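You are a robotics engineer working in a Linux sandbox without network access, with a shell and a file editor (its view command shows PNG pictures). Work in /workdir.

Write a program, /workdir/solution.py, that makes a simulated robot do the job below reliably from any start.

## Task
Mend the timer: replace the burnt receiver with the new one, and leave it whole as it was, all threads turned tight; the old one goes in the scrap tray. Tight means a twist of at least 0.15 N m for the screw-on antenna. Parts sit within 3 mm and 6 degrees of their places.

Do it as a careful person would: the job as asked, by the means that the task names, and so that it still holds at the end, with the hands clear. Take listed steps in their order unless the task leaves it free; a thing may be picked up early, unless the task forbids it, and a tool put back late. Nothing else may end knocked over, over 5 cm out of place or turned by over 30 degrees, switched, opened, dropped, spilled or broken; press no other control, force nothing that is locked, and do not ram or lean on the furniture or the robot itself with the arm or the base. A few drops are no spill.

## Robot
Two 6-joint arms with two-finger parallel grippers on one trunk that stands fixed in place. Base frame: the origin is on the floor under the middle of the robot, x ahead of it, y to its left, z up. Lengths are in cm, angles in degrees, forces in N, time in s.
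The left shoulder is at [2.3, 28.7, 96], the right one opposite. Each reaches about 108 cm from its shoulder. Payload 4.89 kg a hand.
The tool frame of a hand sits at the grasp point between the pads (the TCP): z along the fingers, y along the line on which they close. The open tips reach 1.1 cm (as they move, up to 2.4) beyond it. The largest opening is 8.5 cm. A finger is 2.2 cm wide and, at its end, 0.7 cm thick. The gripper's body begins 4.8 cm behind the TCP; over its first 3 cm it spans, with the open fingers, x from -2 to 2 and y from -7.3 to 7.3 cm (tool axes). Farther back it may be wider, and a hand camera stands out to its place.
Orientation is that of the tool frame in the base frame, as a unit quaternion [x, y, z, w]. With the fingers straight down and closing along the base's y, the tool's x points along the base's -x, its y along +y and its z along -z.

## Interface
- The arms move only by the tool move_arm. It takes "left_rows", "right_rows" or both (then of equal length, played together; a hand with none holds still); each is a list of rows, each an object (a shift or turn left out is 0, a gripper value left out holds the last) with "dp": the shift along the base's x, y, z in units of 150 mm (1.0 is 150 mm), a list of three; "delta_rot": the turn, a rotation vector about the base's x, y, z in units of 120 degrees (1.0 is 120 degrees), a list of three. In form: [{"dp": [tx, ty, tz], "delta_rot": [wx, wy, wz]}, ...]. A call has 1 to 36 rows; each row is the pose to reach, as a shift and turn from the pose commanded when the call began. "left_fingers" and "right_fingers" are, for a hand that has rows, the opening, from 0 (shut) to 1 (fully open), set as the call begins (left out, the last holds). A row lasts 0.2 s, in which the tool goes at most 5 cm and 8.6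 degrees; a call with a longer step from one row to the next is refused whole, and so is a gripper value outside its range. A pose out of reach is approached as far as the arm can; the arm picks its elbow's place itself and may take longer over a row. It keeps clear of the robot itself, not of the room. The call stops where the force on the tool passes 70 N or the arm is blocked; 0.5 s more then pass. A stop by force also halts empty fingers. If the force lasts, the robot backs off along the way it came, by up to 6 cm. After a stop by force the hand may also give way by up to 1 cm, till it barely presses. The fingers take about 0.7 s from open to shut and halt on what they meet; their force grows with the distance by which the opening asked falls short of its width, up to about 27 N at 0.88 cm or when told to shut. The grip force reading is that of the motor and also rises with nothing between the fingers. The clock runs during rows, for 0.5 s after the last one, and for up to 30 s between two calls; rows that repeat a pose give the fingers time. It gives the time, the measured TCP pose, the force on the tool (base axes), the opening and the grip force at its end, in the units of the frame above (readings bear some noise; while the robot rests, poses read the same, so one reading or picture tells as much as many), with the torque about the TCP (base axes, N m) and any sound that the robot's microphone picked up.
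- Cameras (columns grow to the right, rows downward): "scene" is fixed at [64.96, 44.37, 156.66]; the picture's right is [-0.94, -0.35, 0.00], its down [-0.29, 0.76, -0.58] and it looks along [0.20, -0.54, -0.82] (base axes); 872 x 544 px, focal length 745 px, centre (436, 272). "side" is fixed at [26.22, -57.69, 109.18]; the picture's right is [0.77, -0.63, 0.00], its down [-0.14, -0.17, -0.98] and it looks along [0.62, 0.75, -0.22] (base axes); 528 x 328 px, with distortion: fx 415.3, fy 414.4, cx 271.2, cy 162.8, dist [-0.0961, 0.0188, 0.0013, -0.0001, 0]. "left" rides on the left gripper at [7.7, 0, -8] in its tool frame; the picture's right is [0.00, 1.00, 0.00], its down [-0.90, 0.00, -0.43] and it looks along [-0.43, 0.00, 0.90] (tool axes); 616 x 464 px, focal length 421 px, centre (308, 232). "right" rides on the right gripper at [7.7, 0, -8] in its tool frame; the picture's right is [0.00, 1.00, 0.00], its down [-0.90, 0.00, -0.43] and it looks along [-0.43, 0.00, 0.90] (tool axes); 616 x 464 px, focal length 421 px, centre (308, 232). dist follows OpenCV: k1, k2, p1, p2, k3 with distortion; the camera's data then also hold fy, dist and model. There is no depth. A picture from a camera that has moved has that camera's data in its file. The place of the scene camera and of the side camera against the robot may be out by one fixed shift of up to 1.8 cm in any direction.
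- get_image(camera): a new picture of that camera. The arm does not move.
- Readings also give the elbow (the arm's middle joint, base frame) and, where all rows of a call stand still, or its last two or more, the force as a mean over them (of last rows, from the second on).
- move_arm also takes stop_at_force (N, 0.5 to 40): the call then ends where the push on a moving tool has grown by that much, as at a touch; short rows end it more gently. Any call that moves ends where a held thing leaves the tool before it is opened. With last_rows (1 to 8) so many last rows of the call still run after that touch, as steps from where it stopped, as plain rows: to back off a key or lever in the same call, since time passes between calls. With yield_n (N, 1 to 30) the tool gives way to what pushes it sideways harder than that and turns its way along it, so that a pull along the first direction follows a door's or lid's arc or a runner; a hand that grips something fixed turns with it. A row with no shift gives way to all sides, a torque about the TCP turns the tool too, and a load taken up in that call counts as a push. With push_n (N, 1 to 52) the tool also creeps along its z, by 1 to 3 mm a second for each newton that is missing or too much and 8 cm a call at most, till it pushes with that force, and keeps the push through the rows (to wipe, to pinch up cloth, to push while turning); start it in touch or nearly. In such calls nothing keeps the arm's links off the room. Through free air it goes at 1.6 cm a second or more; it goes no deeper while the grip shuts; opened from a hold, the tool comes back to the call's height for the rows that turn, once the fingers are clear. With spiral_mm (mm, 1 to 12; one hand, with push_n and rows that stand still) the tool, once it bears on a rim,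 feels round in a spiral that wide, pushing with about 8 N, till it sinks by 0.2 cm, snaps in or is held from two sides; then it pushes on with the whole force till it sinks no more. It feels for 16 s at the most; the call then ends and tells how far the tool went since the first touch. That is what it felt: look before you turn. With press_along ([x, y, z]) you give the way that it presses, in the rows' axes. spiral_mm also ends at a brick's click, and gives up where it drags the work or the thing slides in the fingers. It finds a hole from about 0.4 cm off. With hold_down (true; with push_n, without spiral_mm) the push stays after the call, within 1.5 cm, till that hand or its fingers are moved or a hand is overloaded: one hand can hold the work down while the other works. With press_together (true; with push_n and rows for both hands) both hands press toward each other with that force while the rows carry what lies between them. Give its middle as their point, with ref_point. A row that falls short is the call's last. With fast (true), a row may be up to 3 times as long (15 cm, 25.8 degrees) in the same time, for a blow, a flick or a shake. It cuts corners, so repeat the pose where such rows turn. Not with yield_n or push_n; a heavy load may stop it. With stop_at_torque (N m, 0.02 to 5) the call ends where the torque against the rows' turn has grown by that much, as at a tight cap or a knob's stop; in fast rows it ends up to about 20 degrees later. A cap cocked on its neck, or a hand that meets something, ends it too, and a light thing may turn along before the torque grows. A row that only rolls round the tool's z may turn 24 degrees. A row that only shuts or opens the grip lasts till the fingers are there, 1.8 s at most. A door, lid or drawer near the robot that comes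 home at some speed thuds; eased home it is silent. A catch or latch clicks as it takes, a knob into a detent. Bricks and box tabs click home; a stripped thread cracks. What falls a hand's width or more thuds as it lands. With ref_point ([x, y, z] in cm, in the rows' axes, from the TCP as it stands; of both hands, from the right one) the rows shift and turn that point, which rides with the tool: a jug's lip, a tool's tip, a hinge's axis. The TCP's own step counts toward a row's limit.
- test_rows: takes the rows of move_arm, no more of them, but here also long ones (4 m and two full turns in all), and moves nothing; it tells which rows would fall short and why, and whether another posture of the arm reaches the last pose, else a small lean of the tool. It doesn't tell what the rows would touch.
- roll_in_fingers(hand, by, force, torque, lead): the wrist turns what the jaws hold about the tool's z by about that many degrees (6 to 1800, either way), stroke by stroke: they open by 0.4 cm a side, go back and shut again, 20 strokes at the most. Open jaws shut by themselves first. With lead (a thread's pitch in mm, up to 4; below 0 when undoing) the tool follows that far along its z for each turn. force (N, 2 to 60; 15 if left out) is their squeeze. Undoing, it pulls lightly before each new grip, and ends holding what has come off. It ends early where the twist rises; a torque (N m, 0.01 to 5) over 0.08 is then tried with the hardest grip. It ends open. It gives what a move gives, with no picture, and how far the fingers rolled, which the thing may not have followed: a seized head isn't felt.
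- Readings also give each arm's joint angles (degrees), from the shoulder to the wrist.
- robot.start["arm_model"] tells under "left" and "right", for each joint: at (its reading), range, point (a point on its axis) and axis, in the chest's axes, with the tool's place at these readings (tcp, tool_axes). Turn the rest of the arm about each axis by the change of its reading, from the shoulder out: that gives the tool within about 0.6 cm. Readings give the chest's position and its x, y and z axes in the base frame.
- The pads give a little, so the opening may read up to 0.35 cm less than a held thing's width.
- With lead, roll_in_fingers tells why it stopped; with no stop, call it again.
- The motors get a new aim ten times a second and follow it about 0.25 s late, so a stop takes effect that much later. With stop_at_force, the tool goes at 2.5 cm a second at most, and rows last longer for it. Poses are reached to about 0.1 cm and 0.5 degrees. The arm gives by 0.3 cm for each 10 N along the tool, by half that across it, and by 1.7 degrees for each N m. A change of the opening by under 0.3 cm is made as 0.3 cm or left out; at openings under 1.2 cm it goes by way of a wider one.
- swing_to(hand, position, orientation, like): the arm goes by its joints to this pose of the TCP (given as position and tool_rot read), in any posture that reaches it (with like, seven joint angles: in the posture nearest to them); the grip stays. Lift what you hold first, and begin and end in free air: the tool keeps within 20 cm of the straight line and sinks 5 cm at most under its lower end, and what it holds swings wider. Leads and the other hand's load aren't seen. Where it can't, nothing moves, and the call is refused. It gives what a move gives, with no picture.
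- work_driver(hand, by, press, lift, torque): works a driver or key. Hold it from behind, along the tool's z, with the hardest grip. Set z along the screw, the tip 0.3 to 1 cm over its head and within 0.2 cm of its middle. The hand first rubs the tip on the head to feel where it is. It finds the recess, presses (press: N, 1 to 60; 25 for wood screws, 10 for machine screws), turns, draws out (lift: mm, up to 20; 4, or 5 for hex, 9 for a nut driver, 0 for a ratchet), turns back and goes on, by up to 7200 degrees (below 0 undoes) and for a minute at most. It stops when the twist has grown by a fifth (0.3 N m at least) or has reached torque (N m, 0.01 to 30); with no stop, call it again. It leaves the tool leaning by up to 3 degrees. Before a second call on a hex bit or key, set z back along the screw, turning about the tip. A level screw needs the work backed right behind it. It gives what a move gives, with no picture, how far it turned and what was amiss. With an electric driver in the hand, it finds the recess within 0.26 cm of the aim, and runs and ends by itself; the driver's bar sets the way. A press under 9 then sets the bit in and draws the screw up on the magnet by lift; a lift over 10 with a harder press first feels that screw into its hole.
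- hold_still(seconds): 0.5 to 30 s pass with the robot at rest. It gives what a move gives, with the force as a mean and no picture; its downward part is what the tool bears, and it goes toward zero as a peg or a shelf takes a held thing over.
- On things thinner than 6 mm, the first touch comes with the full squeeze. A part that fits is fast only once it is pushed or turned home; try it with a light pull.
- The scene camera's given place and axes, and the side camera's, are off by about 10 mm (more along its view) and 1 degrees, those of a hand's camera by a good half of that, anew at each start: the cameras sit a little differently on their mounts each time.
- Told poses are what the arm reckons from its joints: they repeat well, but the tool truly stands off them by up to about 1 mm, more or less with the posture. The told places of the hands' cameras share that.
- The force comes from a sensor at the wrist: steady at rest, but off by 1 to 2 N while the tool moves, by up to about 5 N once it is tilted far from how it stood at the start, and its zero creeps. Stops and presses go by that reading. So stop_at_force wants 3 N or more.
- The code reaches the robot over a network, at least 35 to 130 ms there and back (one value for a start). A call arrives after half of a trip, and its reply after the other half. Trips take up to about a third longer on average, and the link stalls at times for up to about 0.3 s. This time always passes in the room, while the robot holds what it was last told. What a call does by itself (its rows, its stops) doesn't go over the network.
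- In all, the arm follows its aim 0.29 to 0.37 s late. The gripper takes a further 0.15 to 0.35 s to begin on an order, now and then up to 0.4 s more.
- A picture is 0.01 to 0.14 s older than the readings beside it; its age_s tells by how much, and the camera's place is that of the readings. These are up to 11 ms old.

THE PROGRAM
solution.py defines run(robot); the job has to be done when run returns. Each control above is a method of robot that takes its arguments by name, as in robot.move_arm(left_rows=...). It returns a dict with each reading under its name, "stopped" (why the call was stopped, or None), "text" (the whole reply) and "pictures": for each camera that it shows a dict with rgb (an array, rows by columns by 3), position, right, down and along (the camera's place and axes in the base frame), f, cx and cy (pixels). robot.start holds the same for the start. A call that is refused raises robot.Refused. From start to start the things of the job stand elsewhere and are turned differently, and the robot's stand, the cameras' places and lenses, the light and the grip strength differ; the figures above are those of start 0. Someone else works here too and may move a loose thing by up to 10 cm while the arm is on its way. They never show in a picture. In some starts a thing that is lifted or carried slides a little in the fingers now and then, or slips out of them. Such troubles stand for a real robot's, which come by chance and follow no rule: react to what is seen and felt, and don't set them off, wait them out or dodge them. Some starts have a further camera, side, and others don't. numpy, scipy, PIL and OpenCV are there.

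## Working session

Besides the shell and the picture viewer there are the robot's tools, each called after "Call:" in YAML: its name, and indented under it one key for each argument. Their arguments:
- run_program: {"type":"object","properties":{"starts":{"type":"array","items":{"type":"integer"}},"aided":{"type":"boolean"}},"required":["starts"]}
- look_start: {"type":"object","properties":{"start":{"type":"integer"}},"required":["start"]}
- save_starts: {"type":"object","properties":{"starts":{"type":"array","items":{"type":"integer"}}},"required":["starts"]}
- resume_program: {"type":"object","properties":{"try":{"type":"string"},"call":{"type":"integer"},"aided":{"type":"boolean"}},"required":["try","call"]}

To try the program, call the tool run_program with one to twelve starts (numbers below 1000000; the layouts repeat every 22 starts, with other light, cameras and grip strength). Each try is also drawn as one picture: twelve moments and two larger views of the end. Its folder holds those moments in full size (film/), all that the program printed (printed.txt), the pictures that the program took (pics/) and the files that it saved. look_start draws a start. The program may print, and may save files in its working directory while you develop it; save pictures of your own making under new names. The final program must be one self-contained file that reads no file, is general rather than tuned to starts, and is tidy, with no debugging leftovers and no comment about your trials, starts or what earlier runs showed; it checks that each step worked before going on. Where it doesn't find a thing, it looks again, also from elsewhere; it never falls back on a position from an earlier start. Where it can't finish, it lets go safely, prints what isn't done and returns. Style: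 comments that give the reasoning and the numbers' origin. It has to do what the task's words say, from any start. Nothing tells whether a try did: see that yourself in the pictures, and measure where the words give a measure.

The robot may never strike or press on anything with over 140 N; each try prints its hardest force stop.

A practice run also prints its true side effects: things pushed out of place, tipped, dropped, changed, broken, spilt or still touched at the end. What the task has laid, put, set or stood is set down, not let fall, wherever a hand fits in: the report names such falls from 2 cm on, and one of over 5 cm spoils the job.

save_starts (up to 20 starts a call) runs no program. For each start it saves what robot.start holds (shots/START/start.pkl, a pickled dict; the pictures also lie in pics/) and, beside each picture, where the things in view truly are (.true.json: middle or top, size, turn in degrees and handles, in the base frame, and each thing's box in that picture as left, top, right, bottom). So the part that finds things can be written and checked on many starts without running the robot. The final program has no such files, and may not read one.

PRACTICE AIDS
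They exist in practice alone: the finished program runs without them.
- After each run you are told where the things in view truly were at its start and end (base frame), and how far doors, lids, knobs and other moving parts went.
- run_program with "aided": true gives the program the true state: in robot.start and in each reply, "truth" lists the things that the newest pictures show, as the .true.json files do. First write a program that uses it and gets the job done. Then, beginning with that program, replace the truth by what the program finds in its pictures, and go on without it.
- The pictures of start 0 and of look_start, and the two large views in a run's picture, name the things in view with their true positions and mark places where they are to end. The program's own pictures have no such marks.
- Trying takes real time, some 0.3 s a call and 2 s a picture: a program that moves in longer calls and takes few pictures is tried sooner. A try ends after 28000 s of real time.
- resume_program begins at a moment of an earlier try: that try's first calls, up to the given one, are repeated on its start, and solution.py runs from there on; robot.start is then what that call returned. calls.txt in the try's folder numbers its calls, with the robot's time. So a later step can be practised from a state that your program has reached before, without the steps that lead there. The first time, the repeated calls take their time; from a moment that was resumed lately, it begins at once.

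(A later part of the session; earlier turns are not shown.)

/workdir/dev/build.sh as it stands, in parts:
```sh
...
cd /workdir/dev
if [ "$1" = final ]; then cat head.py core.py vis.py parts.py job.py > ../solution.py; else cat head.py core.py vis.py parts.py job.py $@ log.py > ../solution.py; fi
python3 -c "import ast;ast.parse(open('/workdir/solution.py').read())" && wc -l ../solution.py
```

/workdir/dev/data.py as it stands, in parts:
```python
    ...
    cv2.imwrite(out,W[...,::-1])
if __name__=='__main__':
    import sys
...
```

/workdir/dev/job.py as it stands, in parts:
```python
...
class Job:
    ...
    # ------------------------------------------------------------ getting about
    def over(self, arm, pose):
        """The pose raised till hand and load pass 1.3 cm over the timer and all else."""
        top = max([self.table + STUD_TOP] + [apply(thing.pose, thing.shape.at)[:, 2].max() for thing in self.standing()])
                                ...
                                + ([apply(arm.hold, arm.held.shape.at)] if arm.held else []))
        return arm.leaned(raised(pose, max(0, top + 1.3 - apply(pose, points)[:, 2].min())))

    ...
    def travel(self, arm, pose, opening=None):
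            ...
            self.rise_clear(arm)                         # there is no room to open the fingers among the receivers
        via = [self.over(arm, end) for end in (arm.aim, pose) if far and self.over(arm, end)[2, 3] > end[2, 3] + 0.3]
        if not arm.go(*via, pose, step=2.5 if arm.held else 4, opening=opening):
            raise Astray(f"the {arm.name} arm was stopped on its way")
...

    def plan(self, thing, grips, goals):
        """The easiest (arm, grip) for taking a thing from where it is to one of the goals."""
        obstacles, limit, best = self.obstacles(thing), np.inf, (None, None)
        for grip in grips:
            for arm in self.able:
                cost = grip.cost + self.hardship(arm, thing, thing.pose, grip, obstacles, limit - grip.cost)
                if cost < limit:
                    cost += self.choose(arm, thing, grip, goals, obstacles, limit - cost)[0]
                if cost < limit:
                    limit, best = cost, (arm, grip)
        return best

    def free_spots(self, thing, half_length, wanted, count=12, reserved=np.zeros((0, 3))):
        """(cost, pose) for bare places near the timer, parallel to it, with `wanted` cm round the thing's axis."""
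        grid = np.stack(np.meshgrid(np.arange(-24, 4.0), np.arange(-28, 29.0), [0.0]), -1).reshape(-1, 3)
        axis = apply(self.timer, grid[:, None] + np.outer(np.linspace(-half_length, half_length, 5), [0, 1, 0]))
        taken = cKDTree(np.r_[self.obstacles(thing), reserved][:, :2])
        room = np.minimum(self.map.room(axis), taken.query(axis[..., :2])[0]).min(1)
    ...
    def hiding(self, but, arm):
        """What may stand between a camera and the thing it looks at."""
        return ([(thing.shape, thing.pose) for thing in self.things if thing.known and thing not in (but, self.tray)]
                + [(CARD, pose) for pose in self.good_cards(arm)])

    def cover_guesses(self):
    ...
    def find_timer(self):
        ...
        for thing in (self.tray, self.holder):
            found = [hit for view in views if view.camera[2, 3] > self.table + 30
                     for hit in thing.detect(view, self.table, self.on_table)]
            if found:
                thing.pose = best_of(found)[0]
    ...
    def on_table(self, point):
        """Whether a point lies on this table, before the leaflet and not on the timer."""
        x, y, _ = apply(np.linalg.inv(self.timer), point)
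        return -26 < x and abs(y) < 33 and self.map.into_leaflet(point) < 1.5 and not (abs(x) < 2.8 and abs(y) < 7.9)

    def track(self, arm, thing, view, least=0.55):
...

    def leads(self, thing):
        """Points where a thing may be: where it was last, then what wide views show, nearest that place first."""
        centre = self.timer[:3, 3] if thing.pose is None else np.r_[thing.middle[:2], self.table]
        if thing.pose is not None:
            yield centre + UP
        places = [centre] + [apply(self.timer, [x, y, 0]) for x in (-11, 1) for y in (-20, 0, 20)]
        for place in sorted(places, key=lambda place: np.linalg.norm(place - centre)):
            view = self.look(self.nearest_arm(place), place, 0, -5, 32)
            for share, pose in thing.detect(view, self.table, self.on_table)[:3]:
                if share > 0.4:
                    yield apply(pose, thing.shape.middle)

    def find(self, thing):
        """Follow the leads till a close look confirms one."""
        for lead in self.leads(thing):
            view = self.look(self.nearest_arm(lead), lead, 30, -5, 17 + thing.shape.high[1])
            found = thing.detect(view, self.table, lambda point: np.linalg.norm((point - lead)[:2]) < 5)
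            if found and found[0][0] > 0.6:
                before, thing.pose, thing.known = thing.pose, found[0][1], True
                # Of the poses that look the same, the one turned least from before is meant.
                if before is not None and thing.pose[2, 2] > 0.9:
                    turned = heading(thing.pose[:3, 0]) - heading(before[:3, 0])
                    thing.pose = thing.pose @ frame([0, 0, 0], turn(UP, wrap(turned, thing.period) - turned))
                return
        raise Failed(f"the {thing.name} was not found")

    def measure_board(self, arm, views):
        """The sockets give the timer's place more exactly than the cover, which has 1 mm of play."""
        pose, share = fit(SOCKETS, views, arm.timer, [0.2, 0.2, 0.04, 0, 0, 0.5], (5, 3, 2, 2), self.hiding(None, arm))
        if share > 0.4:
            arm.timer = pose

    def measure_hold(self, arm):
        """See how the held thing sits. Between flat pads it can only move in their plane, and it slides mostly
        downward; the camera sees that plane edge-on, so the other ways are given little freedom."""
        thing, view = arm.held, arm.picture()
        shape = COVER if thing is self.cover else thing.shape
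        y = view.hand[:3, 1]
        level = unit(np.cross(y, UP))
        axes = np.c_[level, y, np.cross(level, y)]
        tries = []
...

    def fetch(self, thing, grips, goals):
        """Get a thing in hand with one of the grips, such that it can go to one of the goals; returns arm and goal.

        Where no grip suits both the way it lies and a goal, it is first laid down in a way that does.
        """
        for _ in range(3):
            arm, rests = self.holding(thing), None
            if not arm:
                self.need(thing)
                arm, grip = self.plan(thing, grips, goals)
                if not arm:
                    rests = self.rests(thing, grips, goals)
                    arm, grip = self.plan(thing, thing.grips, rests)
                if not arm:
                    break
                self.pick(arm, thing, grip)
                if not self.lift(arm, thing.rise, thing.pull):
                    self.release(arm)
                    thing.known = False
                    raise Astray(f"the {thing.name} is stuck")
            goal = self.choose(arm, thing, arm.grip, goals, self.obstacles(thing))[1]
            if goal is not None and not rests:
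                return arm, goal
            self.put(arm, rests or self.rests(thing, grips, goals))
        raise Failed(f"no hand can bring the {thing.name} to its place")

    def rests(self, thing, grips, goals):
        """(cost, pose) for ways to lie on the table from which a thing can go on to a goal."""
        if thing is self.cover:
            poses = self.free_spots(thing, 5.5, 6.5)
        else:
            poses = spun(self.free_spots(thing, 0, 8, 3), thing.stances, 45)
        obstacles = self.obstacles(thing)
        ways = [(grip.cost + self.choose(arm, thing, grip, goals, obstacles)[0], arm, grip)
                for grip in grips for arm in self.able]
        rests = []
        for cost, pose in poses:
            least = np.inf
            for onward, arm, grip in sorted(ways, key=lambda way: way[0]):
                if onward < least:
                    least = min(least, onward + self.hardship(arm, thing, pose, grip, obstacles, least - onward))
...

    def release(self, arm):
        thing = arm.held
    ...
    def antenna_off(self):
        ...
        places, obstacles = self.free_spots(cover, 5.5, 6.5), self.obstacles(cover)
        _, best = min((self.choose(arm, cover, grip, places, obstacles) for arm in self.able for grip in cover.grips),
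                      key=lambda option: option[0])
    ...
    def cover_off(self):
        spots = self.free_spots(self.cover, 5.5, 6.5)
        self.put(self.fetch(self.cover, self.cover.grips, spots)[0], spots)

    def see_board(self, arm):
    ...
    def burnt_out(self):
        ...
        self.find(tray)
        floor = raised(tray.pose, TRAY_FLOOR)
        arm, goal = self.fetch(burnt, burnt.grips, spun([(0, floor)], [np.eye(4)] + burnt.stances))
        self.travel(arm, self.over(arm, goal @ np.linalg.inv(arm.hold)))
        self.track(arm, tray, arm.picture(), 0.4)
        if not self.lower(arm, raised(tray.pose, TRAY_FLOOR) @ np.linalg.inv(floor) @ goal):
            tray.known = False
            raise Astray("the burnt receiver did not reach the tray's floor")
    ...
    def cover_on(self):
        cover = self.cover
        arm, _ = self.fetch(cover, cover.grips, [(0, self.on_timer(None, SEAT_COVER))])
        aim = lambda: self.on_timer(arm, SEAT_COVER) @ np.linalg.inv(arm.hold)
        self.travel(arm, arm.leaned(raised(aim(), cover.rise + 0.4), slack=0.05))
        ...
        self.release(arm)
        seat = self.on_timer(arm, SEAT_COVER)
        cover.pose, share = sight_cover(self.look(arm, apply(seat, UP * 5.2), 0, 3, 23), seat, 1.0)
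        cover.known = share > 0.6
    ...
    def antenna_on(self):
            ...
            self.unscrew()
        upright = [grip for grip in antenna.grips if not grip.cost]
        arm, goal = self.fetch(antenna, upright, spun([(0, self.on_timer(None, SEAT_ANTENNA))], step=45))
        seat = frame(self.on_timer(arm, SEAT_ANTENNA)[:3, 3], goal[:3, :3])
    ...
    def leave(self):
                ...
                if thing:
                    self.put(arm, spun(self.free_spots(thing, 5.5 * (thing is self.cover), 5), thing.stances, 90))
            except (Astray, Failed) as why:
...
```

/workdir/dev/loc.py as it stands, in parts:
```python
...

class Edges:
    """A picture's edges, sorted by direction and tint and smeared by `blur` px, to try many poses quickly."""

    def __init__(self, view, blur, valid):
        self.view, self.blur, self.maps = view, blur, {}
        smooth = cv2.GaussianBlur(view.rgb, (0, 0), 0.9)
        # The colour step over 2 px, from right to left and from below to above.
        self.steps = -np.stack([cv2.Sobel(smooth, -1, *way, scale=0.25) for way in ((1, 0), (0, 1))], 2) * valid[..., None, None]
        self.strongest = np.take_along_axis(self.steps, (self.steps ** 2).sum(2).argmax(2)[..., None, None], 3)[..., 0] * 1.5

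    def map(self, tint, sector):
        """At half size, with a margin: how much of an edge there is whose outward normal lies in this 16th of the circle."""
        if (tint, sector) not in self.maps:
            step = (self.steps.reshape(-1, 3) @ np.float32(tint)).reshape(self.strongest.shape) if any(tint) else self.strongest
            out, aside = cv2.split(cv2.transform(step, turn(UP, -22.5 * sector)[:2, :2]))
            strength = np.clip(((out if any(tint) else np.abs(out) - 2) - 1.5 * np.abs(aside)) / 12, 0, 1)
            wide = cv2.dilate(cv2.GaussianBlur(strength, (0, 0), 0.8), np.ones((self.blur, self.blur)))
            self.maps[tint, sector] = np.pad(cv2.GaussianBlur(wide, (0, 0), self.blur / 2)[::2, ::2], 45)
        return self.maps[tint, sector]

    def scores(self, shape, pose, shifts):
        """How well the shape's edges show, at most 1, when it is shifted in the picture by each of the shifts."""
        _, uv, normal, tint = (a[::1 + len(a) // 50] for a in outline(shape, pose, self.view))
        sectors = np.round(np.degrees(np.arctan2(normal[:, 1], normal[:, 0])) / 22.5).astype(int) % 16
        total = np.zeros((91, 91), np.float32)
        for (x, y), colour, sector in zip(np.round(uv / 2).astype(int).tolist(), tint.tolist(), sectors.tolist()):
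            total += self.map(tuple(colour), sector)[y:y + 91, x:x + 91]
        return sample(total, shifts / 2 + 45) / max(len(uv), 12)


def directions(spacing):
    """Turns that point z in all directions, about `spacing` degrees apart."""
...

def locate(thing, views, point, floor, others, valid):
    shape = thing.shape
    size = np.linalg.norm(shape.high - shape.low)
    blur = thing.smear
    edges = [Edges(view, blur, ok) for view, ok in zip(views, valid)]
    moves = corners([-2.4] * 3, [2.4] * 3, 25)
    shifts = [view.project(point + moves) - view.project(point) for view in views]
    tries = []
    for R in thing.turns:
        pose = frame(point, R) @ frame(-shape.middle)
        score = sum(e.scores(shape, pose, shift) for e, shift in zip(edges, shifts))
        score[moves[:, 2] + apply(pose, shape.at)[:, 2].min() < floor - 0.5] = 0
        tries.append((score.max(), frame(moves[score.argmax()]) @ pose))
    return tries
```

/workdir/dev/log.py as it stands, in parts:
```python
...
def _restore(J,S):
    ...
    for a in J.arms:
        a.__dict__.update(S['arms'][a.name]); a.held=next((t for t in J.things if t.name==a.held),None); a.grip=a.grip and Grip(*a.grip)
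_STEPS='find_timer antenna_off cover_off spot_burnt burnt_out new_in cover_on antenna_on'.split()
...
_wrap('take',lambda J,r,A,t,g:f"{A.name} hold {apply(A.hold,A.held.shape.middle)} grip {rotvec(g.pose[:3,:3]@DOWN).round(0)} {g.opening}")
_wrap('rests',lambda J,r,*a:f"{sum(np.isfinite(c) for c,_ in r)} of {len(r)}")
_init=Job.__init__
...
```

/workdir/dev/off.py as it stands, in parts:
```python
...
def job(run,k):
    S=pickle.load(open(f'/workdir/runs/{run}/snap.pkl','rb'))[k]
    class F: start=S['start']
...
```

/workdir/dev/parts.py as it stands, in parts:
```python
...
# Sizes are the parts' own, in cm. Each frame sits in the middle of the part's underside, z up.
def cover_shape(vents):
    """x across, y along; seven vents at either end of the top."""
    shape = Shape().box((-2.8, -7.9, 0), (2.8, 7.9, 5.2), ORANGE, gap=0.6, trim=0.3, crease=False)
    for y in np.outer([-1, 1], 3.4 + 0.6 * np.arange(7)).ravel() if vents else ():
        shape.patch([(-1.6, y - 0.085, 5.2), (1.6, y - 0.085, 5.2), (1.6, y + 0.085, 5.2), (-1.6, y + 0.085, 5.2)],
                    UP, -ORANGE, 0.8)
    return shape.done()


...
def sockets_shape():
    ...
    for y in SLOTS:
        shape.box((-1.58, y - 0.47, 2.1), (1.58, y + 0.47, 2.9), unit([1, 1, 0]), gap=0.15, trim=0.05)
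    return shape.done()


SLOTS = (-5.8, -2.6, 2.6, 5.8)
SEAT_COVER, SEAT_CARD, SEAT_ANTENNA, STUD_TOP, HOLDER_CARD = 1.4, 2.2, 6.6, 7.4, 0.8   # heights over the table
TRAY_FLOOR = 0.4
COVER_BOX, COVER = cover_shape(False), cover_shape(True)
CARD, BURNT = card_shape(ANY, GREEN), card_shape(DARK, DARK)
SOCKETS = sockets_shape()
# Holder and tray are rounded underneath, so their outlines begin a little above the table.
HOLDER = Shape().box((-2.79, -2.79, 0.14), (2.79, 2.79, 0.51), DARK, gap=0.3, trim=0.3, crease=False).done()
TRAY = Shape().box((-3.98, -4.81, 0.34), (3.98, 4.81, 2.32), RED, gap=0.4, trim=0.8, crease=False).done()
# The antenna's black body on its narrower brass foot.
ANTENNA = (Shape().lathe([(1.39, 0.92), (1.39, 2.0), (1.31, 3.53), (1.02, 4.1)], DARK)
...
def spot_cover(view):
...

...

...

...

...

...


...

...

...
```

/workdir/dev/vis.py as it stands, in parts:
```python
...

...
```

```bash
cd /workdir/dev; cat > /tmp/v.py <<'E'
import sys; sys.argv=['x']; __name__='m'
exec(open('/workdir/dev/tl.py').read())
V=views2('017_start15')[33:36]; r=V[0].rec; timer=r['timer']; name='new receiver'; th=T[name]
others=[(T[n].shape,p) for n,(p,kn) in r['poses'].items() if kn and n!=name]+[(BASE,timer)]+[(CARD,timer@frame([0,y,SEAT_CARD])) for y in SLOTS if y!=r['slot']]
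P=frame([83.6,14.9,75.5],turn(UP,261)@turn([0,1,0],90))@frame(-UP*1.9)
P,sh=fit(CARD,V,P,[.3,.3,.3,3,3,3],(4,3,2,2),others)
d=lambda Q:(min(np.linalg.norm(rotvec(Q[:3,:3]@turn(UP,a)@P[:3,:3].T)) for a in(0,180)),np.linalg.norm(apply(Q,CARD.middle)-apply(P,CARD.middle)))
for sm in (3,5):
    th.smear=sm
    tr=sorted(locate(th,V,apply(P,CARD.middle)+[1,-1,.8],74,others,[v.open_sight() for v in V]),key=lambda t:-t[0])
    print(sm,round(tr[0][0]/3,2),[(k,round(float(s)/3,2),np.round(d(Q),1).tolist()) for k,(s,Q) in enumerate(tr) if d(Q)[0]<16][:5])
    t=time.time(); f=[fit(CARD,V,Q,[.5,.5,.5,10,10,10],(6,4,3,2,2),others) for s,Q in tr[:40]]; print(np.round([x[1] for x in f],2),time.time()-t)
E
python3 /tmp/v.py
```

```text
3 0.56 [(32, 0.51, [16.0, 0.3]), (69, 0.48, [5.8, 0.4]), (82, 0.48, [15.8, 0.3]), (144, 0.45, [9.2, 0.3])]
[0.37 0.39 0.39 0.41 0.36 0.43 0.35 0.42 0.36 0.46 0.48 0.61 0.41 0.35 0.33 0.41 0.42 0.4  0.36 0.4  0.38 0.42 0.35 0.47 0.42 0.4  0.37 0.35 0.42 0.42 0.44
 0.41 0.6  0.35 0.37 0.53 0.4  0.38 0.47 0.36] 3.149634599685669
5 0.63 [(33, 0.58, [16.0, 0.3]), (46, 0.57, [15.8, 0.3]), (49, 0.57, [5.8, 0.0]), (117, 0.53, [9.2, 0.2])]
[0.44 0.36 0.42 0.39 0.41 0.42 0.43 0.32 0.41 0.42 0.38 0.46 0.61 0.34 0.35 0.4  0.35 0.42 0.44 0.4  0.53 0.38 0.47 0.38 0.37 0.37 0.34 0.4  0.42 0.36 0.37
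 0.43 0.44 0.62 0.45 0.47 0.43 0.35 0.41 0.39] 3.2450978755950928
```

```bash
cd /workdir/dev; python3 - <<'E'
s=open('loc.py').read()
s=s.replace("def scores(self, shape, pose, shifts):","def scores(self, shape, pose, shifts, others):").replace("outline(shape, pose, self.view))","outline(shape, pose, self.view, others))")
s=s[:s.index('def locate')]+'''def locate(thing, views, point, floor, others, valid):
    shape = thing.shape
    poses = [frame(point, R) @ frame(-shape.middle) for R in thing.turns]
    # All turns within 2.4 cm first; then the best ones again, nearer by and turned by a little.
    for reach, blur, count, nudge in ((2.4, thing.smear + 2, 100, 6), (0.6, thing.smear, 20, 3), (0.4, thing.smear, 8, 0)):
        edges = [Edges(view, blur, ok) for view, ok in zip(views, valid)]
        moves = corners([-reach] * 3, [reach] * 3, 25 if reach > 1 else 11)
        shifts = [view.project(point + moves) - view.project(point) for view in views]
        tries = []
        for pose in poses:
            score = sum(e.scores(shape, pose, shift, others if reach < 1 else ()) for e, shift in zip(edges, shifts))
            score[moves[:, 2] + apply(pose, shape.at)[:, 2].min() < floor - 0.6] = 0
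            tries.append((score.max(), frame(moves[score.argmax()]) @ pose))
        poses = [pose @ frame(shape.middle) @ step_of(np.r_[0, 0, 0, by]) @ frame(-shape.middle)
                 for pose in best_of(tries, count) for by in np.r_[np.zeros((1, 3)), LEVEL * nudge, LEVEL * -nudge]]
    return tries
'''
open('loc.py','w').write(s)
E
sed -i "s/('antenna',15,5)/('antenna',15,3)/; s/('cover',15,11)/('cover',20,9)/" tl.py; python3 tl.py '017_start15' & python3 tl.py '017_start2[125]'; wait
```

```text
017_start21 12 antenna err [ 0.05  -0.005  0.088] tilt 90/90 sh [0.82 0.83 0.82 0.82 0.8  0.83 0.82 0.83] sc 0.81 t 10.1 0.7
017_start21 18 cover err [-0.04   0.003  0.141] tilt 10/10 sh [0.95 0.95 0.95 0.95 0.96 0.95 0.95 0.96] sc 0.91 t 11.3 0.5
017_start22 12 antenna err [-0.034 -0.019 -0.04 ] tilt 115/115 sh [0.85 0.85 0.85 0.85 0.85 0.85 0.85 0.85] sc 0.81 t 9.3 0.5
017_start22 18 cover err [ 0.004 -0.052 -0.054] tilt 0/180 sh [0.99 1.   1.   1.   0.99 1.   1.   1.  ] sc 0.91 t 9.7 0.5
017_start25 12 antenna err [0.016 0.023 0.213] tilt 1/0 sh [0.69 0.72 0.7  0.69 0.7  0.69 0.69 0.7 ] sc 0.82 t 10.3 0.6
017_start15 12 antenna err [ 0.021  0.051 -0.059] tilt 92/90 sh [0.77 0.76 0.76 0.78 0.77 0.77 0.76 0.77] sc 0.72 t 11.6 0.5
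017_start15 25 burnt receiver err [ 0.036 -0.032  0.036] tilt 90/90 sh [0.71 0.71 0.71 0.71 0.7  0.71 0.72 0.71] sc 0.67 t 18.9 0.6
017_start15 33 new receiver err [0.018 0.073 0.01 ] tilt 90/90 sh [0.78 0.78 0.78 0.78 0.78 0.78 0.78 0.78] sc 0.63 t 20.1 0.7
017_start15 39 cover err [ 0.008 -0.083 -0.142] tilt 179/0 sh [0.95 0.95 0.94 0.95 0.95 0.94 0.94 0.95] sc 0.92 t 11.1 0.5
```

```bash
cd /workdir/dev; cp job.py job_v2.py; cp parts.py parts_v2.py; python3 - <<'E'
# ---- vis.py
s=open('vis.py').read()
s=s.replace('''def best_of(scored, count=1):''','''class Edges:
    """A picture's edges, sorted by direction and tint and smeared by `blur` px, to try many poses quickly."""

    def __init__(self, view, blur, valid):
        self.view, self.blur, self.maps = view, blur, {}
        # The colour steps over 2 px along both axes, and for ANY those of the colour that steps most.
        smooth = cv2.GaussianBlur(view.rgb, (0, 0), 0.9)
        self.steps = np.stack([cv2.Sobel(smooth, -1, *way, scale=-0.25) for way in ((1, 0), (0, 1))], 2) * valid[..., None, None]
        self.strongest = 1.5 * np.take_along_axis(self.steps, (self.steps ** 2).sum(2).argmax(2)[..., None, None], 3)[..., 0]

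    def map(self, tint, sector):
        """At half size and with a margin: the edges whose outward normals lie in this sixteenth of the circle."""
        if (tint, sector) not in self.maps:
            step = np.tensordot(self.steps, np.float32(tint), 1) if any(tint) else self.strongest
            out, aside = cv2.split(cv2.transform(step, turn(UP, -22.5 * sector)[:2, :2]))
            strength = np.clip(((out if any(tint) else np.abs(out) - 2) - 1.5 * np.abs(aside)) / 12, 0, 1)
            wide = cv2.dilate(cv2.GaussianBlur(strength, (0, 0), 0.8), np.ones((self.blur, self.blur)))
            self.maps[tint, sector] = np.pad(cv2.GaussianBlur(wide, (0, 0), self.blur / 2)[::2, ::2], 45)
        return self.maps[tint, sector]

    def scores(self, shape, pose, shifts, others):
        """How well the shape's edges show, at most 1, when they are moved in the picture by each of the shifts."""
        _, uv, normal, tint = (a[::1 + len(a) // 50] for a in outline(shape, pose, self.view, others))
        sectors = np.round(np.degrees(np.arctan2(normal[:, 1], normal[:, 0])) / 22.5).astype(int) % 16
        total = np.zeros((91, 91), np.float32)
        for (x, y), colour, sector in zip(np.round(uv / 2).astype(int).tolist(), tint.tolist(), sectors.tolist()):
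            total += self.map(tuple(colour), sector)[y:y + 91, x:x + 91]
        return sample(total, shifts / 2 + 45) / max(len(uv), 12)


def best_of(scored, count=1):''')
s=s.replace('''    def open_sight(self):
        """The pixels that the fingers don't cover."""
        mask = np.ones(self.size[::-1], np.uint8)
        for low, high in finger_boxes(self.width) if self.arm else ():
            uv = self.project(apply(self.hand, corners(low - 0.25, high + 0.25)))
            cv2.fillConvexPoly(mask, cv2.convexHull(uv.astype(np.int32)), 0)
        return mask > 0
''','''    def covered(self, clouds):
        """The pixels inside the outlines of these clouds of points."""
        mask = np.zeros(self.size[::-1], np.uint8)
        for points in clouds:
            cv2.fillConvexPoly(mask, cv2.convexHull(self.project(points).astype(np.int32)), 1)
        return mask > 0

    def open_sight(self, clouds=()):
        """The pixels that neither the fingers nor the clouds cover."""
        fingers = finger_boxes(self.width) if self.arm else ()
        return ~self.covered([apply(self.hand, corners(low - 0.25, high + 0.25)) for low, high in fingers] + list(clouds))
''')
s=s.replace('''def blobs(view, mask):
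    """Middle pixel and pixel count of each patch in the mask, the largest first."""
    mask = cv2.morphologyEx((mask & view.open_sight()).astype(np.uint8), cv2.MORPH_CLOSE, np.ones((5, 5)))''','''def blobs(mask):
    """Middle pixel and pixel count of each patch in the mask, the largest first."""
    mask = cv2.morphologyEx(mask.astype(np.uint8), cv2.MORPH_CLOSE, np.ones((5, 5)))''')
s=s.replace('''    def resting(self, R):''','''    def about_middle(self, R):
        return frame(self.middle, R) @ frame(-self.middle)

    def resting(self, R):''')
open('vis.py','w').write(s)

# ---- parts.py
s=open('parts.py').read()
s=s.replace('''def cover_shape(vents):
    """x across, y along; seven vents at either end of the top."""
    shape = Shape().box((-2.8, -7.9, 0), (2.8, 7.9, 5.2), ORANGE, gap=0.6, trim=0.3, crease=False)
    for y in np.outer([-1, 1], 3.4 + 0.6 * np.arange(7)).ravel() if vents else ():
        shape.patch([(-1.6, y - 0.085, 5.2), (1.6, y - 0.085, 5.2), (1.6, y + 0.085, 5.2), (-1.6, y + 0.085, 5.2)],
                    UP, -ORANGE, 0.8)
    return shape.done()
''','''def cover_shape(marks):
    """x across, y along; its marks are seven vents at either end of the top, and the opening underneath."""
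    shape = Shape().box((-2.8, -7.9, 0), (2.8, 7.9, 5.2), ORANGE, gap=0.6, trim=0.3, crease=False)
    square = np.array([(-1, -1, 0), (1, -1, 0), (1, 1, 0), (-1, 1, 0)])
    if marks:
        for y in np.outer([-1, 1], 3.4 + 0.6 * np.arange(7)).ravel():
            shape.patch(square * [1.6, 0.085, 0] + [0, y, 5.2], UP, -ORANGE, 0.8)
        shape.patch(square * [2.56, 7.66, 0], -UP, ANY, 0.6)
    return shape.done()
''')
s=s.replace('''        shape.box((-1.58, y - 0.47, 2.1), (1.58, y + 0.47, 2.9), unit([1, 1, 0]), gap=0.15, trim=0.05)
    return shape.done()
''','''        shape.box((-1.58, y - 0.47, 2.1), (1.58, y + 0.47, 2.9), unit([1, 1, 0]), gap=0.15, trim=0.05)
    shape.solids.append((np.array([-2.6, -7.7, 0]), np.array([2.6, 7.7, 2.0])))     # the board they stand on
    return shape.done()


def tray_shape():
    """It is rounded underneath, so its outline begins a little above the table. Only its walls hide anything."""
    shape = Shape().box((-3.98, -4.81, 0.34), (3.98, 4.81, 2.32), RED, gap=0.4, trim=0.8, crease=False)
    (low, high), shape.solids = shape.solids[0], []
    for inward in np.eye(3)[:2] * (high - low - 0.4):
        shape.solids += [(low, high - inward), (low + inward, high)]
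    return shape.done()
''')
s=s.replace('''SOCKETS = sockets_shape()
# Holder and tray are rounded underneath, so their outlines begin a little above the table.
''','''SOCKETS, TRAY = sockets_shape(), tray_shape()
''')
s=s.replace('''TRAY = Shape().box((-3.98, -4.81, 0.34), (3.98, 4.81, 2.32), RED, gap=0.4, trim=0.8, crease=False).done()
''','')
s=s.replace("blobs(view, hued(view, 8, 40))[:6]","blobs(hued(view, 8, 40) & view.open_sight())[:6]")
s=s.replace('''def calibrate(''','''def which_way_up(views, pose, others):
    """The cover's outline is much the same whichever face is up; its marks tell."""
    tries = []
    for roll in (0, 90, 180, 270):
        rolled, _ = fit(COVER_BOX, views, pose @ COVER.about_middle(turn([0, 1, 0], roll)), [0.3, 0.3, 0.3, 3, 3, 3], others=others)
        rolled, share = fit(COVER, views, rolled, [0.1, 0.1, 0.1, 1, 1, 1], (3, 2, 2), others)
        # Each edge that should show counts for or against, so a face that is turned away earns nothing.
        tries.append(((share - 0.6) * sum(len(outline(COVER, rolled, view, others)[0]) for view in views), rolled))
    return best_of(tries)[0]


def calibrate(''')
a=s.index("class Thing:"); b=s.index("class TableMap:")
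s=s[:a]+'''class Thing:
    """A loose thing: how it looks, how it is handled, and where it was last seen.

    mask picks out its colour, of which a picture shows `area` cm2; blur is how finely it is seen (px), and
    it looks the same after a turn by `period` degrees. It can be set down in its stances, and is lifted
    straight by `rise` cm with at most `pull` N.
    """

    def __init__(self, name, shape, mask, area, blur, period, stances=(), grips=(), rise=0.0, pull=0.0):
        self.name, self.shape, self.mask, self.area, self.blur, self.period = name, shape, mask, area, blur, period
        self.stances, self.grips, self.rise, self.pull = [shape.resting(R) for R in stances], grips, rise, pull
        self.pose, self.known = None, False

    middle = property(lambda self: apply(self.pose, self.shape.middle))

    def patches(self, view, height, clouds=()):
        """Where patches of its colour and size are, if they lie at this height; the clouds are other things."""
        spots = [(view.hit(pixel, height), count) for pixel, count in blobs(self.mask(view) & view.open_sight(clouds))[:25]]
        return [spot for spot, count in spots
                if self.area[0] < count * (np.linalg.norm(spot - view.camera[:3, 3]) / view.f) ** 2 < self.area[1]]

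    def standing_at(self, view, spot, floor):
        """(share, pose) if it stands upright on the floor near this spot."""
        tries = [slide(self.shape, view, frame([*spot[:2], floor], turn(UP, yaw)), 2.2, self.blur, LEVEL[:2])
                 for yaw in range(0, self.period, 10)]
        return max((fit(self.shape, [view], pose, [0.5, 0.5, 0, 0, 0, 8], (self.blur + 2, 4, 3, 2, 2))[::-1]
                    for pose in best_of(tries, 4)), key=lambda pair: pair[0])

    def lying_at(self, views, spot, floor, others, clouds):
        """(share, pose) however it lies near this spot, from several pictures."""
        shape, size = self.shape, self.shape.high[1]
        valid = [view.open_sight(clouds) for view in views]
        masks = [(self.mask(view) & ok).astype(np.float32) for view, ok in zip(views, valid)]
        # It is about where all the pictures show most of its colour.
        points = corners([spot[0] - 4, spot[1] - 4, floor + 0.4], [spot[0] + 4, spot[1] + 4, floor + 10], 21)
        votes = sum(np.log(0.003 + sample(cv2.GaussianBlur(mask, (0, 0), 10 + 4 * size), view.project(points)))
                    for view, mask in zip(views, masks))
        point = points[np.argmax(votes - 0.02 * np.linalg.norm(points - spot, axis=1))]
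        poses = [frame(point - shape.middle) @ shape.about_middle(turn(UP, yaw) @ turn([0, 1, 0], tilt) @ turn(UP, spin))
                 for tilt in range(0, 181, 15) for spin in range(0, self.period, 15)
                 for yaw in np.linspace(0, 360, 1 + int(23.9 * np.sin(np.radians(tilt))), endpoint=False)]
        # First every turn within 2.4 cm of there; then the best ones again, close by and turned a little each way.
        for reach, blur, nudge, count in ((2.4, self.blur + 2, 0, 100), (0.6, self.blur, 6, 25), (0.4, self.blur, 3, 10)):
            edges = [Edges(view, blur, ok) for view, ok in zip(views, valid)]
            moves = corners([-reach] * 3, [reach] * 3, 11 if nudge else 25)
            shifts = [view.project(point + moves) - view.project(point) for view in views]
            nudges = [np.eye(4)] + [shape.about_middle(turn(axis, nudge)) for axis in np.r_[LEVEL, -LEVEL] if nudge]

            def placed(pose):
                score = sum(e.scores(shape, pose, shift, others if nudge else ()) for e, shift in zip(edges, shifts))
                score[moves[:, 2] + apply(pose, shape.at)[:, 2].min() < floor - 0.6] = 0
                return score.max(), frame(moves[score.argmax()]) @ pose

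            poses = best_of((max((placed(pose @ by) for by in nudges), key=lambda pair: pair[0]) for pose in poses), count)
        tries = []
        for pose in poses:
            pose, share = fit(shape, views, pose, [0.5, 0.5, 0.5, 10, 10, 10], (self.blur + 3, 4, 3, 2, 2), others)
            # The two receivers have one shape, so the colour has to be there too.
            seen = max(mask[view.covered([apply(pose, shape.at)])].sum() * (np.linalg.norm(point - view.camera[:3, 3]) / view.f) ** 2
                       for view, mask in zip(views, masks))
            tries.append((share * (seen > self.area[0]), pose))
        return max(tries, key=lambda pair: pair[0])


'''+s[b:]
a=s.index("def edge_grip(R):")
s=s[:a]+'''def grips_round(point, across, start, angles, past, opening, width, cost):
    """Grips that close along `across` and come in along `start` turned about it, till the tips are `past` cm
    beyond the point; each with the camera on either side."""
    ways = [(unit(across) * side, turn(across, angle) @ unit(start)) for angle in angles for side in (1, -1)]
    return [grip_at(point, np.c_[np.cross(y, z), y, z], tip_depth(width) - past, opening, width, cost) for y, z in ways]


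def shallow(grip):
    """The same for a card that lies flat: the pads end 0.15 cm short of its lower face."""
    x, _, z = grip.pose[1, :3]
    return grip._replace(pose=frame([0, -np.sign(z) * (1.1 * abs(x) - 0.25), 0]) @ grip.pose)


# The first grips of each part are the everyday ones. The dearer ones are for a part that has fallen.
X, Y = LEVEL[:2]
ALL_ROUND = np.arange(0, 360, 22.5)
# Across the cover's middle; leaning the other way would bring the camera too near its top. Held aslant by a corner,
# it can be stood on its end, and from there laid down the right way up.
COVER_GRIPS = [grip_at([0, 0, 4.1], tool(yaw, tilt), 0, 8.0, 5.6, -tilt / 2)
               for yaw in (90, -90) for tilt in (0, -10, -20, -30)]
COVER_CORNERS = [grip for across, side, width in ((X, UP * 1.1, 5.6), (UP, X * 1.3, 5.2))
                 for end in (Y, -Y) for face in (side, -side)
                 for grip in grips_round(COVER.middle + end * 6.4 + face, across, -end - unit(face), (-12, 0, 12), 0.5,
                                         width + 1.6, width, 25)]
# By the card's faces, with the tips just past the can's middle. Opened wider than 1.45 cm, or leaning less than
# 22 degrees, a finger's shoulder would meet the stud beside the inner slots. Else by its edges or its ends.
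CARD_GRIPS = ([grip_at([0, 0, 2.6], tool(yaw, tilt), 1.95, 1.45, 0.8, (tilt - 22) / 2)
               for yaw in (0, 180) for tilt in (22, 28, 35, 45)]
              + grips_round([0, 0, 2.6], Y, -UP, ALL_ROUND, 0.45, 1.45, 0.8, 18)
              + grips_round([0, 0, 2.3], X, -UP, ALL_ROUND, 0.7, 4.0, 2.95, 22)
              + [shallow(grip) for face in (Y, -Y) for grip in
                 grips_round([0, 0, 2.1], X, face, (-55, -45, -35, 0, 35, 45, 55), 0, 4.0, 2.95, 26)
                 + grips_round([0, 0, 1.9], UP, face, (-35, 0, 35), 0, 4.8, 3.8, 35)])
# Down the antenna's axis, the tips 0.35 cm over its foot. Else with the tips past its axis, or by its ends.
ANTENNA_GRIPS = [grip_at([0, 0, 2.7], tool(yaw), 0, 4.6, 2.75, 0) for yaw in range(0, 360, 45)]
ANTENNA_GRIP = ANTENNA_GRIPS[0]
ANTENNA_ASLANT = ([grip_at([0, 0, 2.1], tool(yaw, tilt), 1.9, 4.0, 2.75, 22) for yaw in range(0, 360, 30)
                   for tilt in (35, 45, 55, 90, 135, 180, -35, -45, -55, -90, -135)]
                  + grips_round([0, 0, 2.05], UP, X, ALL_ROUND, 0.5, 5.2, 4.1, 35))


def things():
    over_x, over_y = turn(X, 90), turn(Y, 90)
    card = dict(blur=3, period=180, stances=(over_x, over_x.T, over_y, over_y.T), grips=CARD_GRIPS,
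                rise=1.6, pull=30)                       # a seated receiver pops out at about 8 N
    return (Thing("antenna", ANTENNA, blackish, (2.5, 30), 4, 1, (LEVEL, over_y), ANTENNA_GRIPS + ANTENNA_ASLANT, 1.2, 8),
            Thing("cover", COVER_BOX, lambda view: hued(view, 8, 40), (25, 260), 7, 180, (LEVEL, over_x, over_x.T),
                  COVER_GRIPS + COVER_CORNERS, STUD_TOP - SEAT_COVER + 0.8, 15),
            Thing("burnt receiver", BURNT, lambda view: blackish(view) | hued(view, 38, 70), (1, 30), **card),
            Thing("new receiver", CARD, lambda view: hued(view, 90, 175, 0.3), (0.08, 6), **card),
            Thing("holder", HOLDER, blackish, (10, 60), 4, 90),
            Thing("scrap tray", TRAY, lambda view: hued(view, -30, 8), (25, 180), 6, 180))
'''
open('parts.py','w').write(s)

# ---- job.py
s=open('job.py').read()
s=s.replace('''            found = [hit for view in views if view.camera[2, 3] > self.table + 30
                     for hit in thing.detect(view, self.table, self.on_table)]
''','''            found = [thing.standing_at(view, spot, self.table) for view in views if view.camera[2, 3] > self.table + 30
                     for spot in thing.patches(view, self.table + 0.6, self.clouds(thing)) if self.on_table(spot)]
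''')
s=s.replace('''        """Whether a point lies on this table, before the leaflet and not on the timer."""
        x, y, _ = apply(np.linalg.inv(self.timer), point)
        return -26 < x and abs(y) < 33 and self.map.into_leaflet(point) < 1.5 and not (abs(x) < 2.8 and abs(y) < 7.9)
''','''        """Whether a point lies over this table and before the leaflet."""
        x, y, _ = apply(np.linalg.inv(self.timer), point)
        return -26 < x and abs(y) < 33 and self.map.into_leaflet(point) < 1.5
''')
s=s.replace('''        return ([(thing.shape, thing.pose) for thing in self.things if thing.known and thing not in (but, self.tray)]
                + [(CARD, pose) for pose in self.good_cards(arm)])
''','''        return ([(thing.shape, thing.pose) for thing in self.things if thing.known and thing is not but]
                + [(CARD, pose) for pose in self.good_cards(arm)])

    def clouds(self, thing):
        """The points of the known things that have this thing's colour."""
        if thing is self.card or thing is self.burnt:
            alike = [(CARD, pose) for pose in self.good_cards()]
        else:
            alike = []
        if thing in (self.antenna, self.burnt, self.holder):
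            alike += [(other.shape, other.pose) for other in (self.antenna, self.burnt, self.holder)
                      if other.known and other is not thing]
        return [apply(pose, shape.middle + 1.1 * (shape.at - shape.middle)) for shape, pose in alike]
''')
a=s.index("    def leads(self, thing):"); b=s.index("    def measure_board(")
s=s[:a]+'''    def leads(self, thing):
        """Points where wide views show a thing's colour, from where it was last seen outward."""
        last = self.timer[:3, 3] if thing.pose is None else np.r_[thing.middle[:2], self.table]
        away = lambda point: np.linalg.norm((point - last)[:2])
        tried = []
        for place in [last] + sorted((apply(self.timer, [x, y, 0]) for x in (-11, 2) for y in (-20, 0, 20)), key=away):
            view = self.look(self.nearest_arm(place), place, 0, -12, 33)
            spots = sorted(filter(self.on_table, thing.patches(view, self.table + 1.5, self.clouds(thing))), key=away)
            for spot in spots[:4] + [last + UP * 1.5]:
                if all(np.linalg.norm(spot - other) > 2.5 for other in tried):
                    tried.append(spot)
                    yield spot

    def inspect(self, thing, spot):
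        """(share, pose) from close views of a spot. Tray and holder stay upright; all else may have tumbled."""
        arm = self.nearest_arm(spot)
        look = lambda yaw, tilt: self.look(arm, spot + UP, yaw, tilt, 20 + thing.shape.high[1])
        if not thing.grips:
            view = look(30, -5)
            spot = min(thing.patches(view, self.table + 0.6, self.clouds(thing)) or [spot], key=lambda p: np.linalg.norm(p - spot))
            return thing.standing_at(view, spot, self.table)
        views = [look(50, 10), look(0, -20), look(-50, 10)]
        others = self.hiding(thing, arm) + [(SOCKETS, arm.timer)]
        share, pose = thing.lying_at(views, spot, arm.timer[2, 3], others, self.clouds(thing))
        if thing is self.cover:
            pose = which_way_up(views, pose, others)
        return share, pose

    def find(self, thing):
        """Follow the leads till one is plainly the thing, or else take the likeliest."""
        thing.known, found = False, [(0.0, None)]
        for lead in self.leads(thing):
            found.append(self.inspect(thing, lead))
            if found[-1][0] > 0.62:
                break
        if max(share for share, _ in found) < 0.52:
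            raise Failed(f"the {thing.name} was not found")
        # Of the poses that look the same, the one turned least from before is meant; the antenna's y is kept level.
        poses = [best_of(found)[0] @ frame([0, 0, 0], turn(UP, spin)) for spin in range(0, 360, thing.period)]
        before = self.timer if thing.pose is None else thing.pose
        thing.pose = best_of((pose[2, 0] if thing is self.antenna else pose[:3, 0] @ before[:3, 0], pose) for pose in poses)[0]
        thing.known = True

'''+s[b:]
a=s.index("    def fetch(self"); b=s.index("    def release(self")
s=s[:a]+'''    def fetch(self, thing, grips, goals):
        """Get a thing in hand with one of the grips, such that it can go to one of the goals; returns arm and goal.

        Where no grip suits both the way it lies and a goal, it is laid down another way first, and perhaps twice.
        """
        for _ in range(5):
            if not self.holding(thing):
                self.need(thing)
            usable, places = grips, goals
            for _ in range(4):
                arm, grip, place = self.plan(thing, usable, places)
                if arm:
                    break
                usable, places = thing.grips, self.rests(thing, usable, places)
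            else:
                break
            if not arm.held:
                self.pick(arm, thing, grip)
                if not self.lift(arm, thing.rise, thing.pull):
                    self.release(arm)
                    thing.known = False
                    raise Astray(f"the {thing.name} is stuck")
            if places is goals:
                return arm, place
            self.put(arm, places)
        raise Failed(f"no hand can bring the {thing.name} to its place")

    def places(self, thing):
        """(cost, pose) for all the ways to set a thing down on the bare table."""
        if thing is self.cover:
            return (spun(self.free_spots(thing, 5.5, 6.5, 4), thing.stances[:1], 180)
                    + spun(self.free_spots(thing, 0, 7, 3), thing.stances[1:], 45))
        return spun(self.free_spots(thing, 0, 8, 3), thing.stances, 45)

    def rests(self, thing, grips, goals):
        """Those of its places from which one of the grips takes a thing on to a goal, at the cost of both."""
        obstacles = self.obstacles(thing)
        ways = sorted(((grip.cost + self.choose(arm, thing, grip, goals, obstacles)[0], arm, grip)
                       for grip in grips for arm in self.able), key=lambda way: way[0])
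        rests = []
        for cost, pose in self.places(thing):
            least = np.inf
            for onward, arm, grip in ways:
                if onward < least:
                    least = min(least, onward + self.hardship(arm, thing, pose, grip, obstacles, least - onward))
            rests.append((cost + least, pose))
        return rests

'''+s[b:]
a=s.index("    def plan(self"); b=s.index("    def free_spots(self")
s=s[:a]+'''    def plan(self, thing, grips, goals):
        """The easiest (arm, grip, goal) for taking a thing from where it is, in hand or not, to one of the goals."""
        obstacles, limit, best = self.obstacles(thing), np.inf, (None, None, None)
        holder = self.holding(thing)
        for grip in grips:
            for arm in self.able:
                if holder:
                    cost = 0 if arm is holder and grip is arm.grip else np.inf
                else:
                    cost = grip.cost + self.hardship(arm, thing, thing.pose, grip, obstacles, limit - grip.cost)
                if cost < limit:
                    onward, goal = self.choose(arm, thing, grip, goals, obstacles, limit - cost)
                    if goal is not None:
                        limit, best = cost + onward, (arm, grip, goal)
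        return best

'''+s[b:]
s=s.replace("for arm in self.able for grip in cover.grips),","for arm in self.able for grip in COVER_GRIPS),")
s=s.replace("arm, _ = self.fetch(cover, cover.grips, [(0, self.on_timer(None, SEAT_COVER))])\n        aim = lambda: self.on_timer(arm, SEAT_COVER) @ np.linalg.inv(arm.hold)",
"""# It is alike at both ends, but goes back the way round it was where that can be done.
        flips = [(30 * k, frame([0, 0, 0], turn(UP, 180 * k))) for k in (0, 1)]
        arm, goal = self.fetch(cover, COVER_GRIPS, [(cost, self.on_timer(None, SEAT_COVER) @ flip) for cost, flip in flips])
        seat = arm.timer @ np.linalg.inv(self.timer) @ goal
        aim = lambda: seat @ np.linalg.inv(arm.hold)""")
s=s.replace("        seat = self.on_timer(arm, SEAT_COVER)\n        cover.pose, share = sight_cover","        cover.pose, share = sight_cover")
s=s.replace('''        upright = [grip for grip in antenna.grips if not grip.cost]
        arm, goal = self.fetch(antenna, upright,''','''        arm, goal = self.fetch(antenna, ANTENNA_GRIPS,''')
s=s.replace('''        spots = self.free_spots(self.cover, 5.5, 6.5)
        self.put(''','''        spots = self.free_spots(self.cover, 5.5, 6.5)
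        spots += [(cost + 30, pose @ frame([0, 0, 0], turn(UP, 180))) for cost, pose in spots]
        self.put(''')
s=s.replace('''        floor = raised(tray.pose, TRAY_FLOOR)
        arm, goal = self.fetch(burnt''','''        floor = raised(tray.pose, TRAY_FLOOR)
        if not self.holding(burnt):
            self.need(burnt)
            if np.all(np.abs(apply(np.linalg.inv(floor), burnt.middle)) < [3.3, 4.1, 2]):
                return
        arm, goal = self.fetch(burnt''')
s=s.replace("self.put(arm, spun(self.free_spots(thing, 5.5 * (thing is self.cover), 5), thing.stances, 90))","self.put(arm, self.places(thing))")
s=s.replace('''        via = [self.over(arm, end) for end in (arm.aim, pose) if far and self.over(arm, end)[2, 3] > end[2, 3] + 0.3]
''','''        # A load that is swung round hangs lower on the way than at either end.
        swing = arm.held.shape.high[1] / 2 if arm.held and pose[:3, 2] @ arm.aim_R[:, 2] < 0.8 else 0
        via = [self.over(arm, end, swing) for end in (arm.aim, pose) if far]
        via = [point for point, end in zip(via, (arm.aim, pose)) if point[2, 3] > end[2, 3] + 0.3]
''')
s=s.replace('''    def over(self, arm, pose):
        """The pose raised till hand and load pass 1.3 cm over the timer and all else."""''','''    def over(self, arm, pose, extra=0.0):
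        """The pose raised till hand and load pass 1.3 cm over the timer and all else."""''').replace("max(0, top + 1.3 - apply","max(0, top + 1.3 + extra - apply")
open('job.py','w').write(s)
s=open('log.py').read()
s=s.replace("a.grip=a.grip and Grip(*a.grip)","a.grip=a.grip and a.held and min(a.held.grips,key=lambda g:np.abs(g.pose-a.grip[0]).sum())")
s=s.replace("_wrap('rests',","_wrap('inspect',lambda J,r,t,spot:f\"{t.name} spot {spot} -> share {r[0]:.2f} at {apply(r[1],t.shape.middle)} z {r[1][:3,2]}\")\n_wrap('rests',")
open('log.py','w').write(s)
E
./build.sh; cat > tl.py <<'E'
# offline: locate + plan for each DROP case.  usage: tl.py PATTERN [name]
exec(open('/workdir/dev/off.py').read())
import glob,os
sys.path.insert(0,'/workdir/dev'); from data import *
def cases(pat):
    for d in sorted(glob.glob('/workdir/runs/'+pat)):
        run=os.path.basename(d); A=None
        for l in open(d+'/log.txt'):
            if l.startswith('DROP'):
                A=A or load(run); k=int(l.split()[-1]); name=l[5:l.index(' from')]
                if len(A[k:k+3])==3: yield run,k,name,A[k:k+3]
def setup(run,R):
    J=job(run,1); r=R[0]; J.slot=r['slot']; V=[]
    for t in J.things: t.pose,t.known=r['poses'][t.name]
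    for r in R:
        A=next(a for a in J.arms if a.name==r['hand']); A.timer=r['timer']; v=View(r['pic'],A); v.hand,v.width=frame(r['p'],r['R']),r['w']; v.truth=r['truth']; V.append(v)
    return J,A,V
def goals_of(J,t):
    if t is J.antenna: return ANTENNA_GRIPS,spun([(0,J.on_timer(None,SEAT_ANTENNA))],step=45)
    if t is J.cover: return COVER_GRIPS,spun([(0,J.on_timer(None,SEAT_COVER))],step=180)
    if t is J.card: return t.grips,spun([(0,J.socket())],step=180)
    return t.grips,spun([(0,raised(J.tray.pose,.4))],[np.eye(4)]+t.stances)
def chain(J,t):
    out=[]; grips,goals=goals_of(J,t); t0=time.time()
    for _ in range(4):
        usable,places=grips,goals
        for _ in range(4):
            arm,grip,place=J.plan(t,usable,places)
            if arm: break
            usable,places=t.grips,J.rests(t,usable,places)
        else: out.append('NONE'); break
        out.append(f"{arm.name[0]} w{grip.width} c{grip.cost} ->z{place[:3,2].round(0)}")
        if places is goals: break
        t.pose=place
    return ' | '.join(out)+' %.0fs'%(time.time()-t0)
if __name__=='__main__':
  for run,k,name,R in cases(sys.argv[1]):
    if len(sys.argv)>2 and sys.argv[2] not in name: continue
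    J,A,V=setup(run,R); th=next(t for t in J.things if t.name==name); t0=time.time()
    guess=apply(th.pose,UP*_HALF[_NAME[name]]); tr=min((t for v in V for t in v.truth if t['name']==_NAME[name] and 'centre' in t),key=lambda t:np.linalg.norm(t['centre']-guess))
    it=iter(V); J.look=lambda *a:next(it); J.nearest_arm=lambda p:A; J.leads=lambda t:[np.r_[np.array(tr['centre'][:2])+[1.5,-1],J.table+1.5]]
    try: J.find(th)
    except Failed as e: print(run,k,e,_L[-2:]); continue
    P=th.pose
    print(run,k,name,'err',apply(P,UP*_HALF[_NAME[name]])-tr['centre'],'tilt %.0f/%d'%(np.degrees(np.arccos(P[2,2])),tr['tilt']),[l for l in _L if 'inspect' in l][-1].split('->')[1][:11],'%.0fs'%(time.time()-t0),chain(J,th),flush=True)
E
python3 tl.py '017_start1*' > /tmp/o1 2>&1 & python3 tl.py '017_start[23]*'; wait; cat /tmp/o1
```

```text
1700 ../solution.py
017_start20 12 antenna err [ 0.01  0.04 -0.14] tilt 1/0  share 0.88 17s l w2.75 c0 ->z[0. 0. 1.] 0s
017_start21 12 antenna err [ 0.05 -0.    0.09] tilt 90/90  share 0.83 14s NONE 9s
017_start21 18 cover err [-0.04  0.01  0.16] tilt 10/10  share 0.96 17s l w5.6 c5.0 ->z[0. 0. 1.] 0s
017_start22 12 antenna err [-0.04 -0.02 -0.05] tilt 115/115  share 0.87 10s NONE 14s
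017_start22 18 cover err [ 0.   -0.05 -0.04] tilt 180/180  share 1.00 13s l w5.6 c25 ->z[-1. -1.  0.] | r w5.6 c25 ->z[0. 0. 1.] | l w5.6 c0.0 ->z[0. 0. 1.] 1s
017_start25 12 antenna err [0.01 0.03 0.22] tilt 1/0  share 0.70 12s l w2.75 c0 ->z[0. 0. 1.] 0s
017_start29 12 antenna err [0.08 0.09 0.18] tilt 0/0  share 0.79 11s l w2.75 c0 ->z[0. 0. 1.] 0s
017_start36 8 antenna err [0.06 0.03 0.15] tilt 1/0  share 0.85 11s r w2.75 c0 ->z[0. 0. 1.] 0s
017_start13 12 antenna err [ 0.03 -0.03  0.2 ] tilt 1/0  share 0.79 15s r w2.75 c0 ->z[0. 0. 1.] 0s
017_start15 12 antenna err [ 0.02  0.05 -0.06] tilt 92/90  share 0.76 15s NONE 11s
017_start15 25 burnt receiver err [ 0.04 -0.03  0.04] tilt 90/90  share 0.72 21s l w2.95 c26 ->z[ 1. -0.  0.] 1s
017_start15 33 new receiver err [0.02 0.07 0.01] tilt 90/90  share 0.78 18s l w0.8 c18 ->z[0. 1. 0.] | l w0.8 c6.5 ->z[0. 0. 1.] 1s
017_start15 39 cover err [ 0.01 -0.07 -0.14] tilt 0/0  share 0.96 14s l w5.6 c0.0 ->z[0. 0. 1.] 0s
017_start16 12 antenna err [-0.02 -0.01  0.17] tilt 0/0  share 0.83 11s l w2.75 c0 ->z[0. 0. 1.] 0s
017_start17 12 antenna err [-0.01 -0.07 -0.09] tilt 1/0  share 0.86 12s l w2.75 c0 ->z[0. 0. 1.] 0s
017_start18 12 antenna err [ 0.02 -0.05  0.1 ] tilt 0/0  share 0.92 10s r w2.75 c0 ->z[0. 0. 1.] 0s
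017_start19 12 antenna err [0.01 0.01 0.07] tilt 0/0  share 0.87 7s l w2.75 c0 ->z[0. 0. 1.] 0s
```

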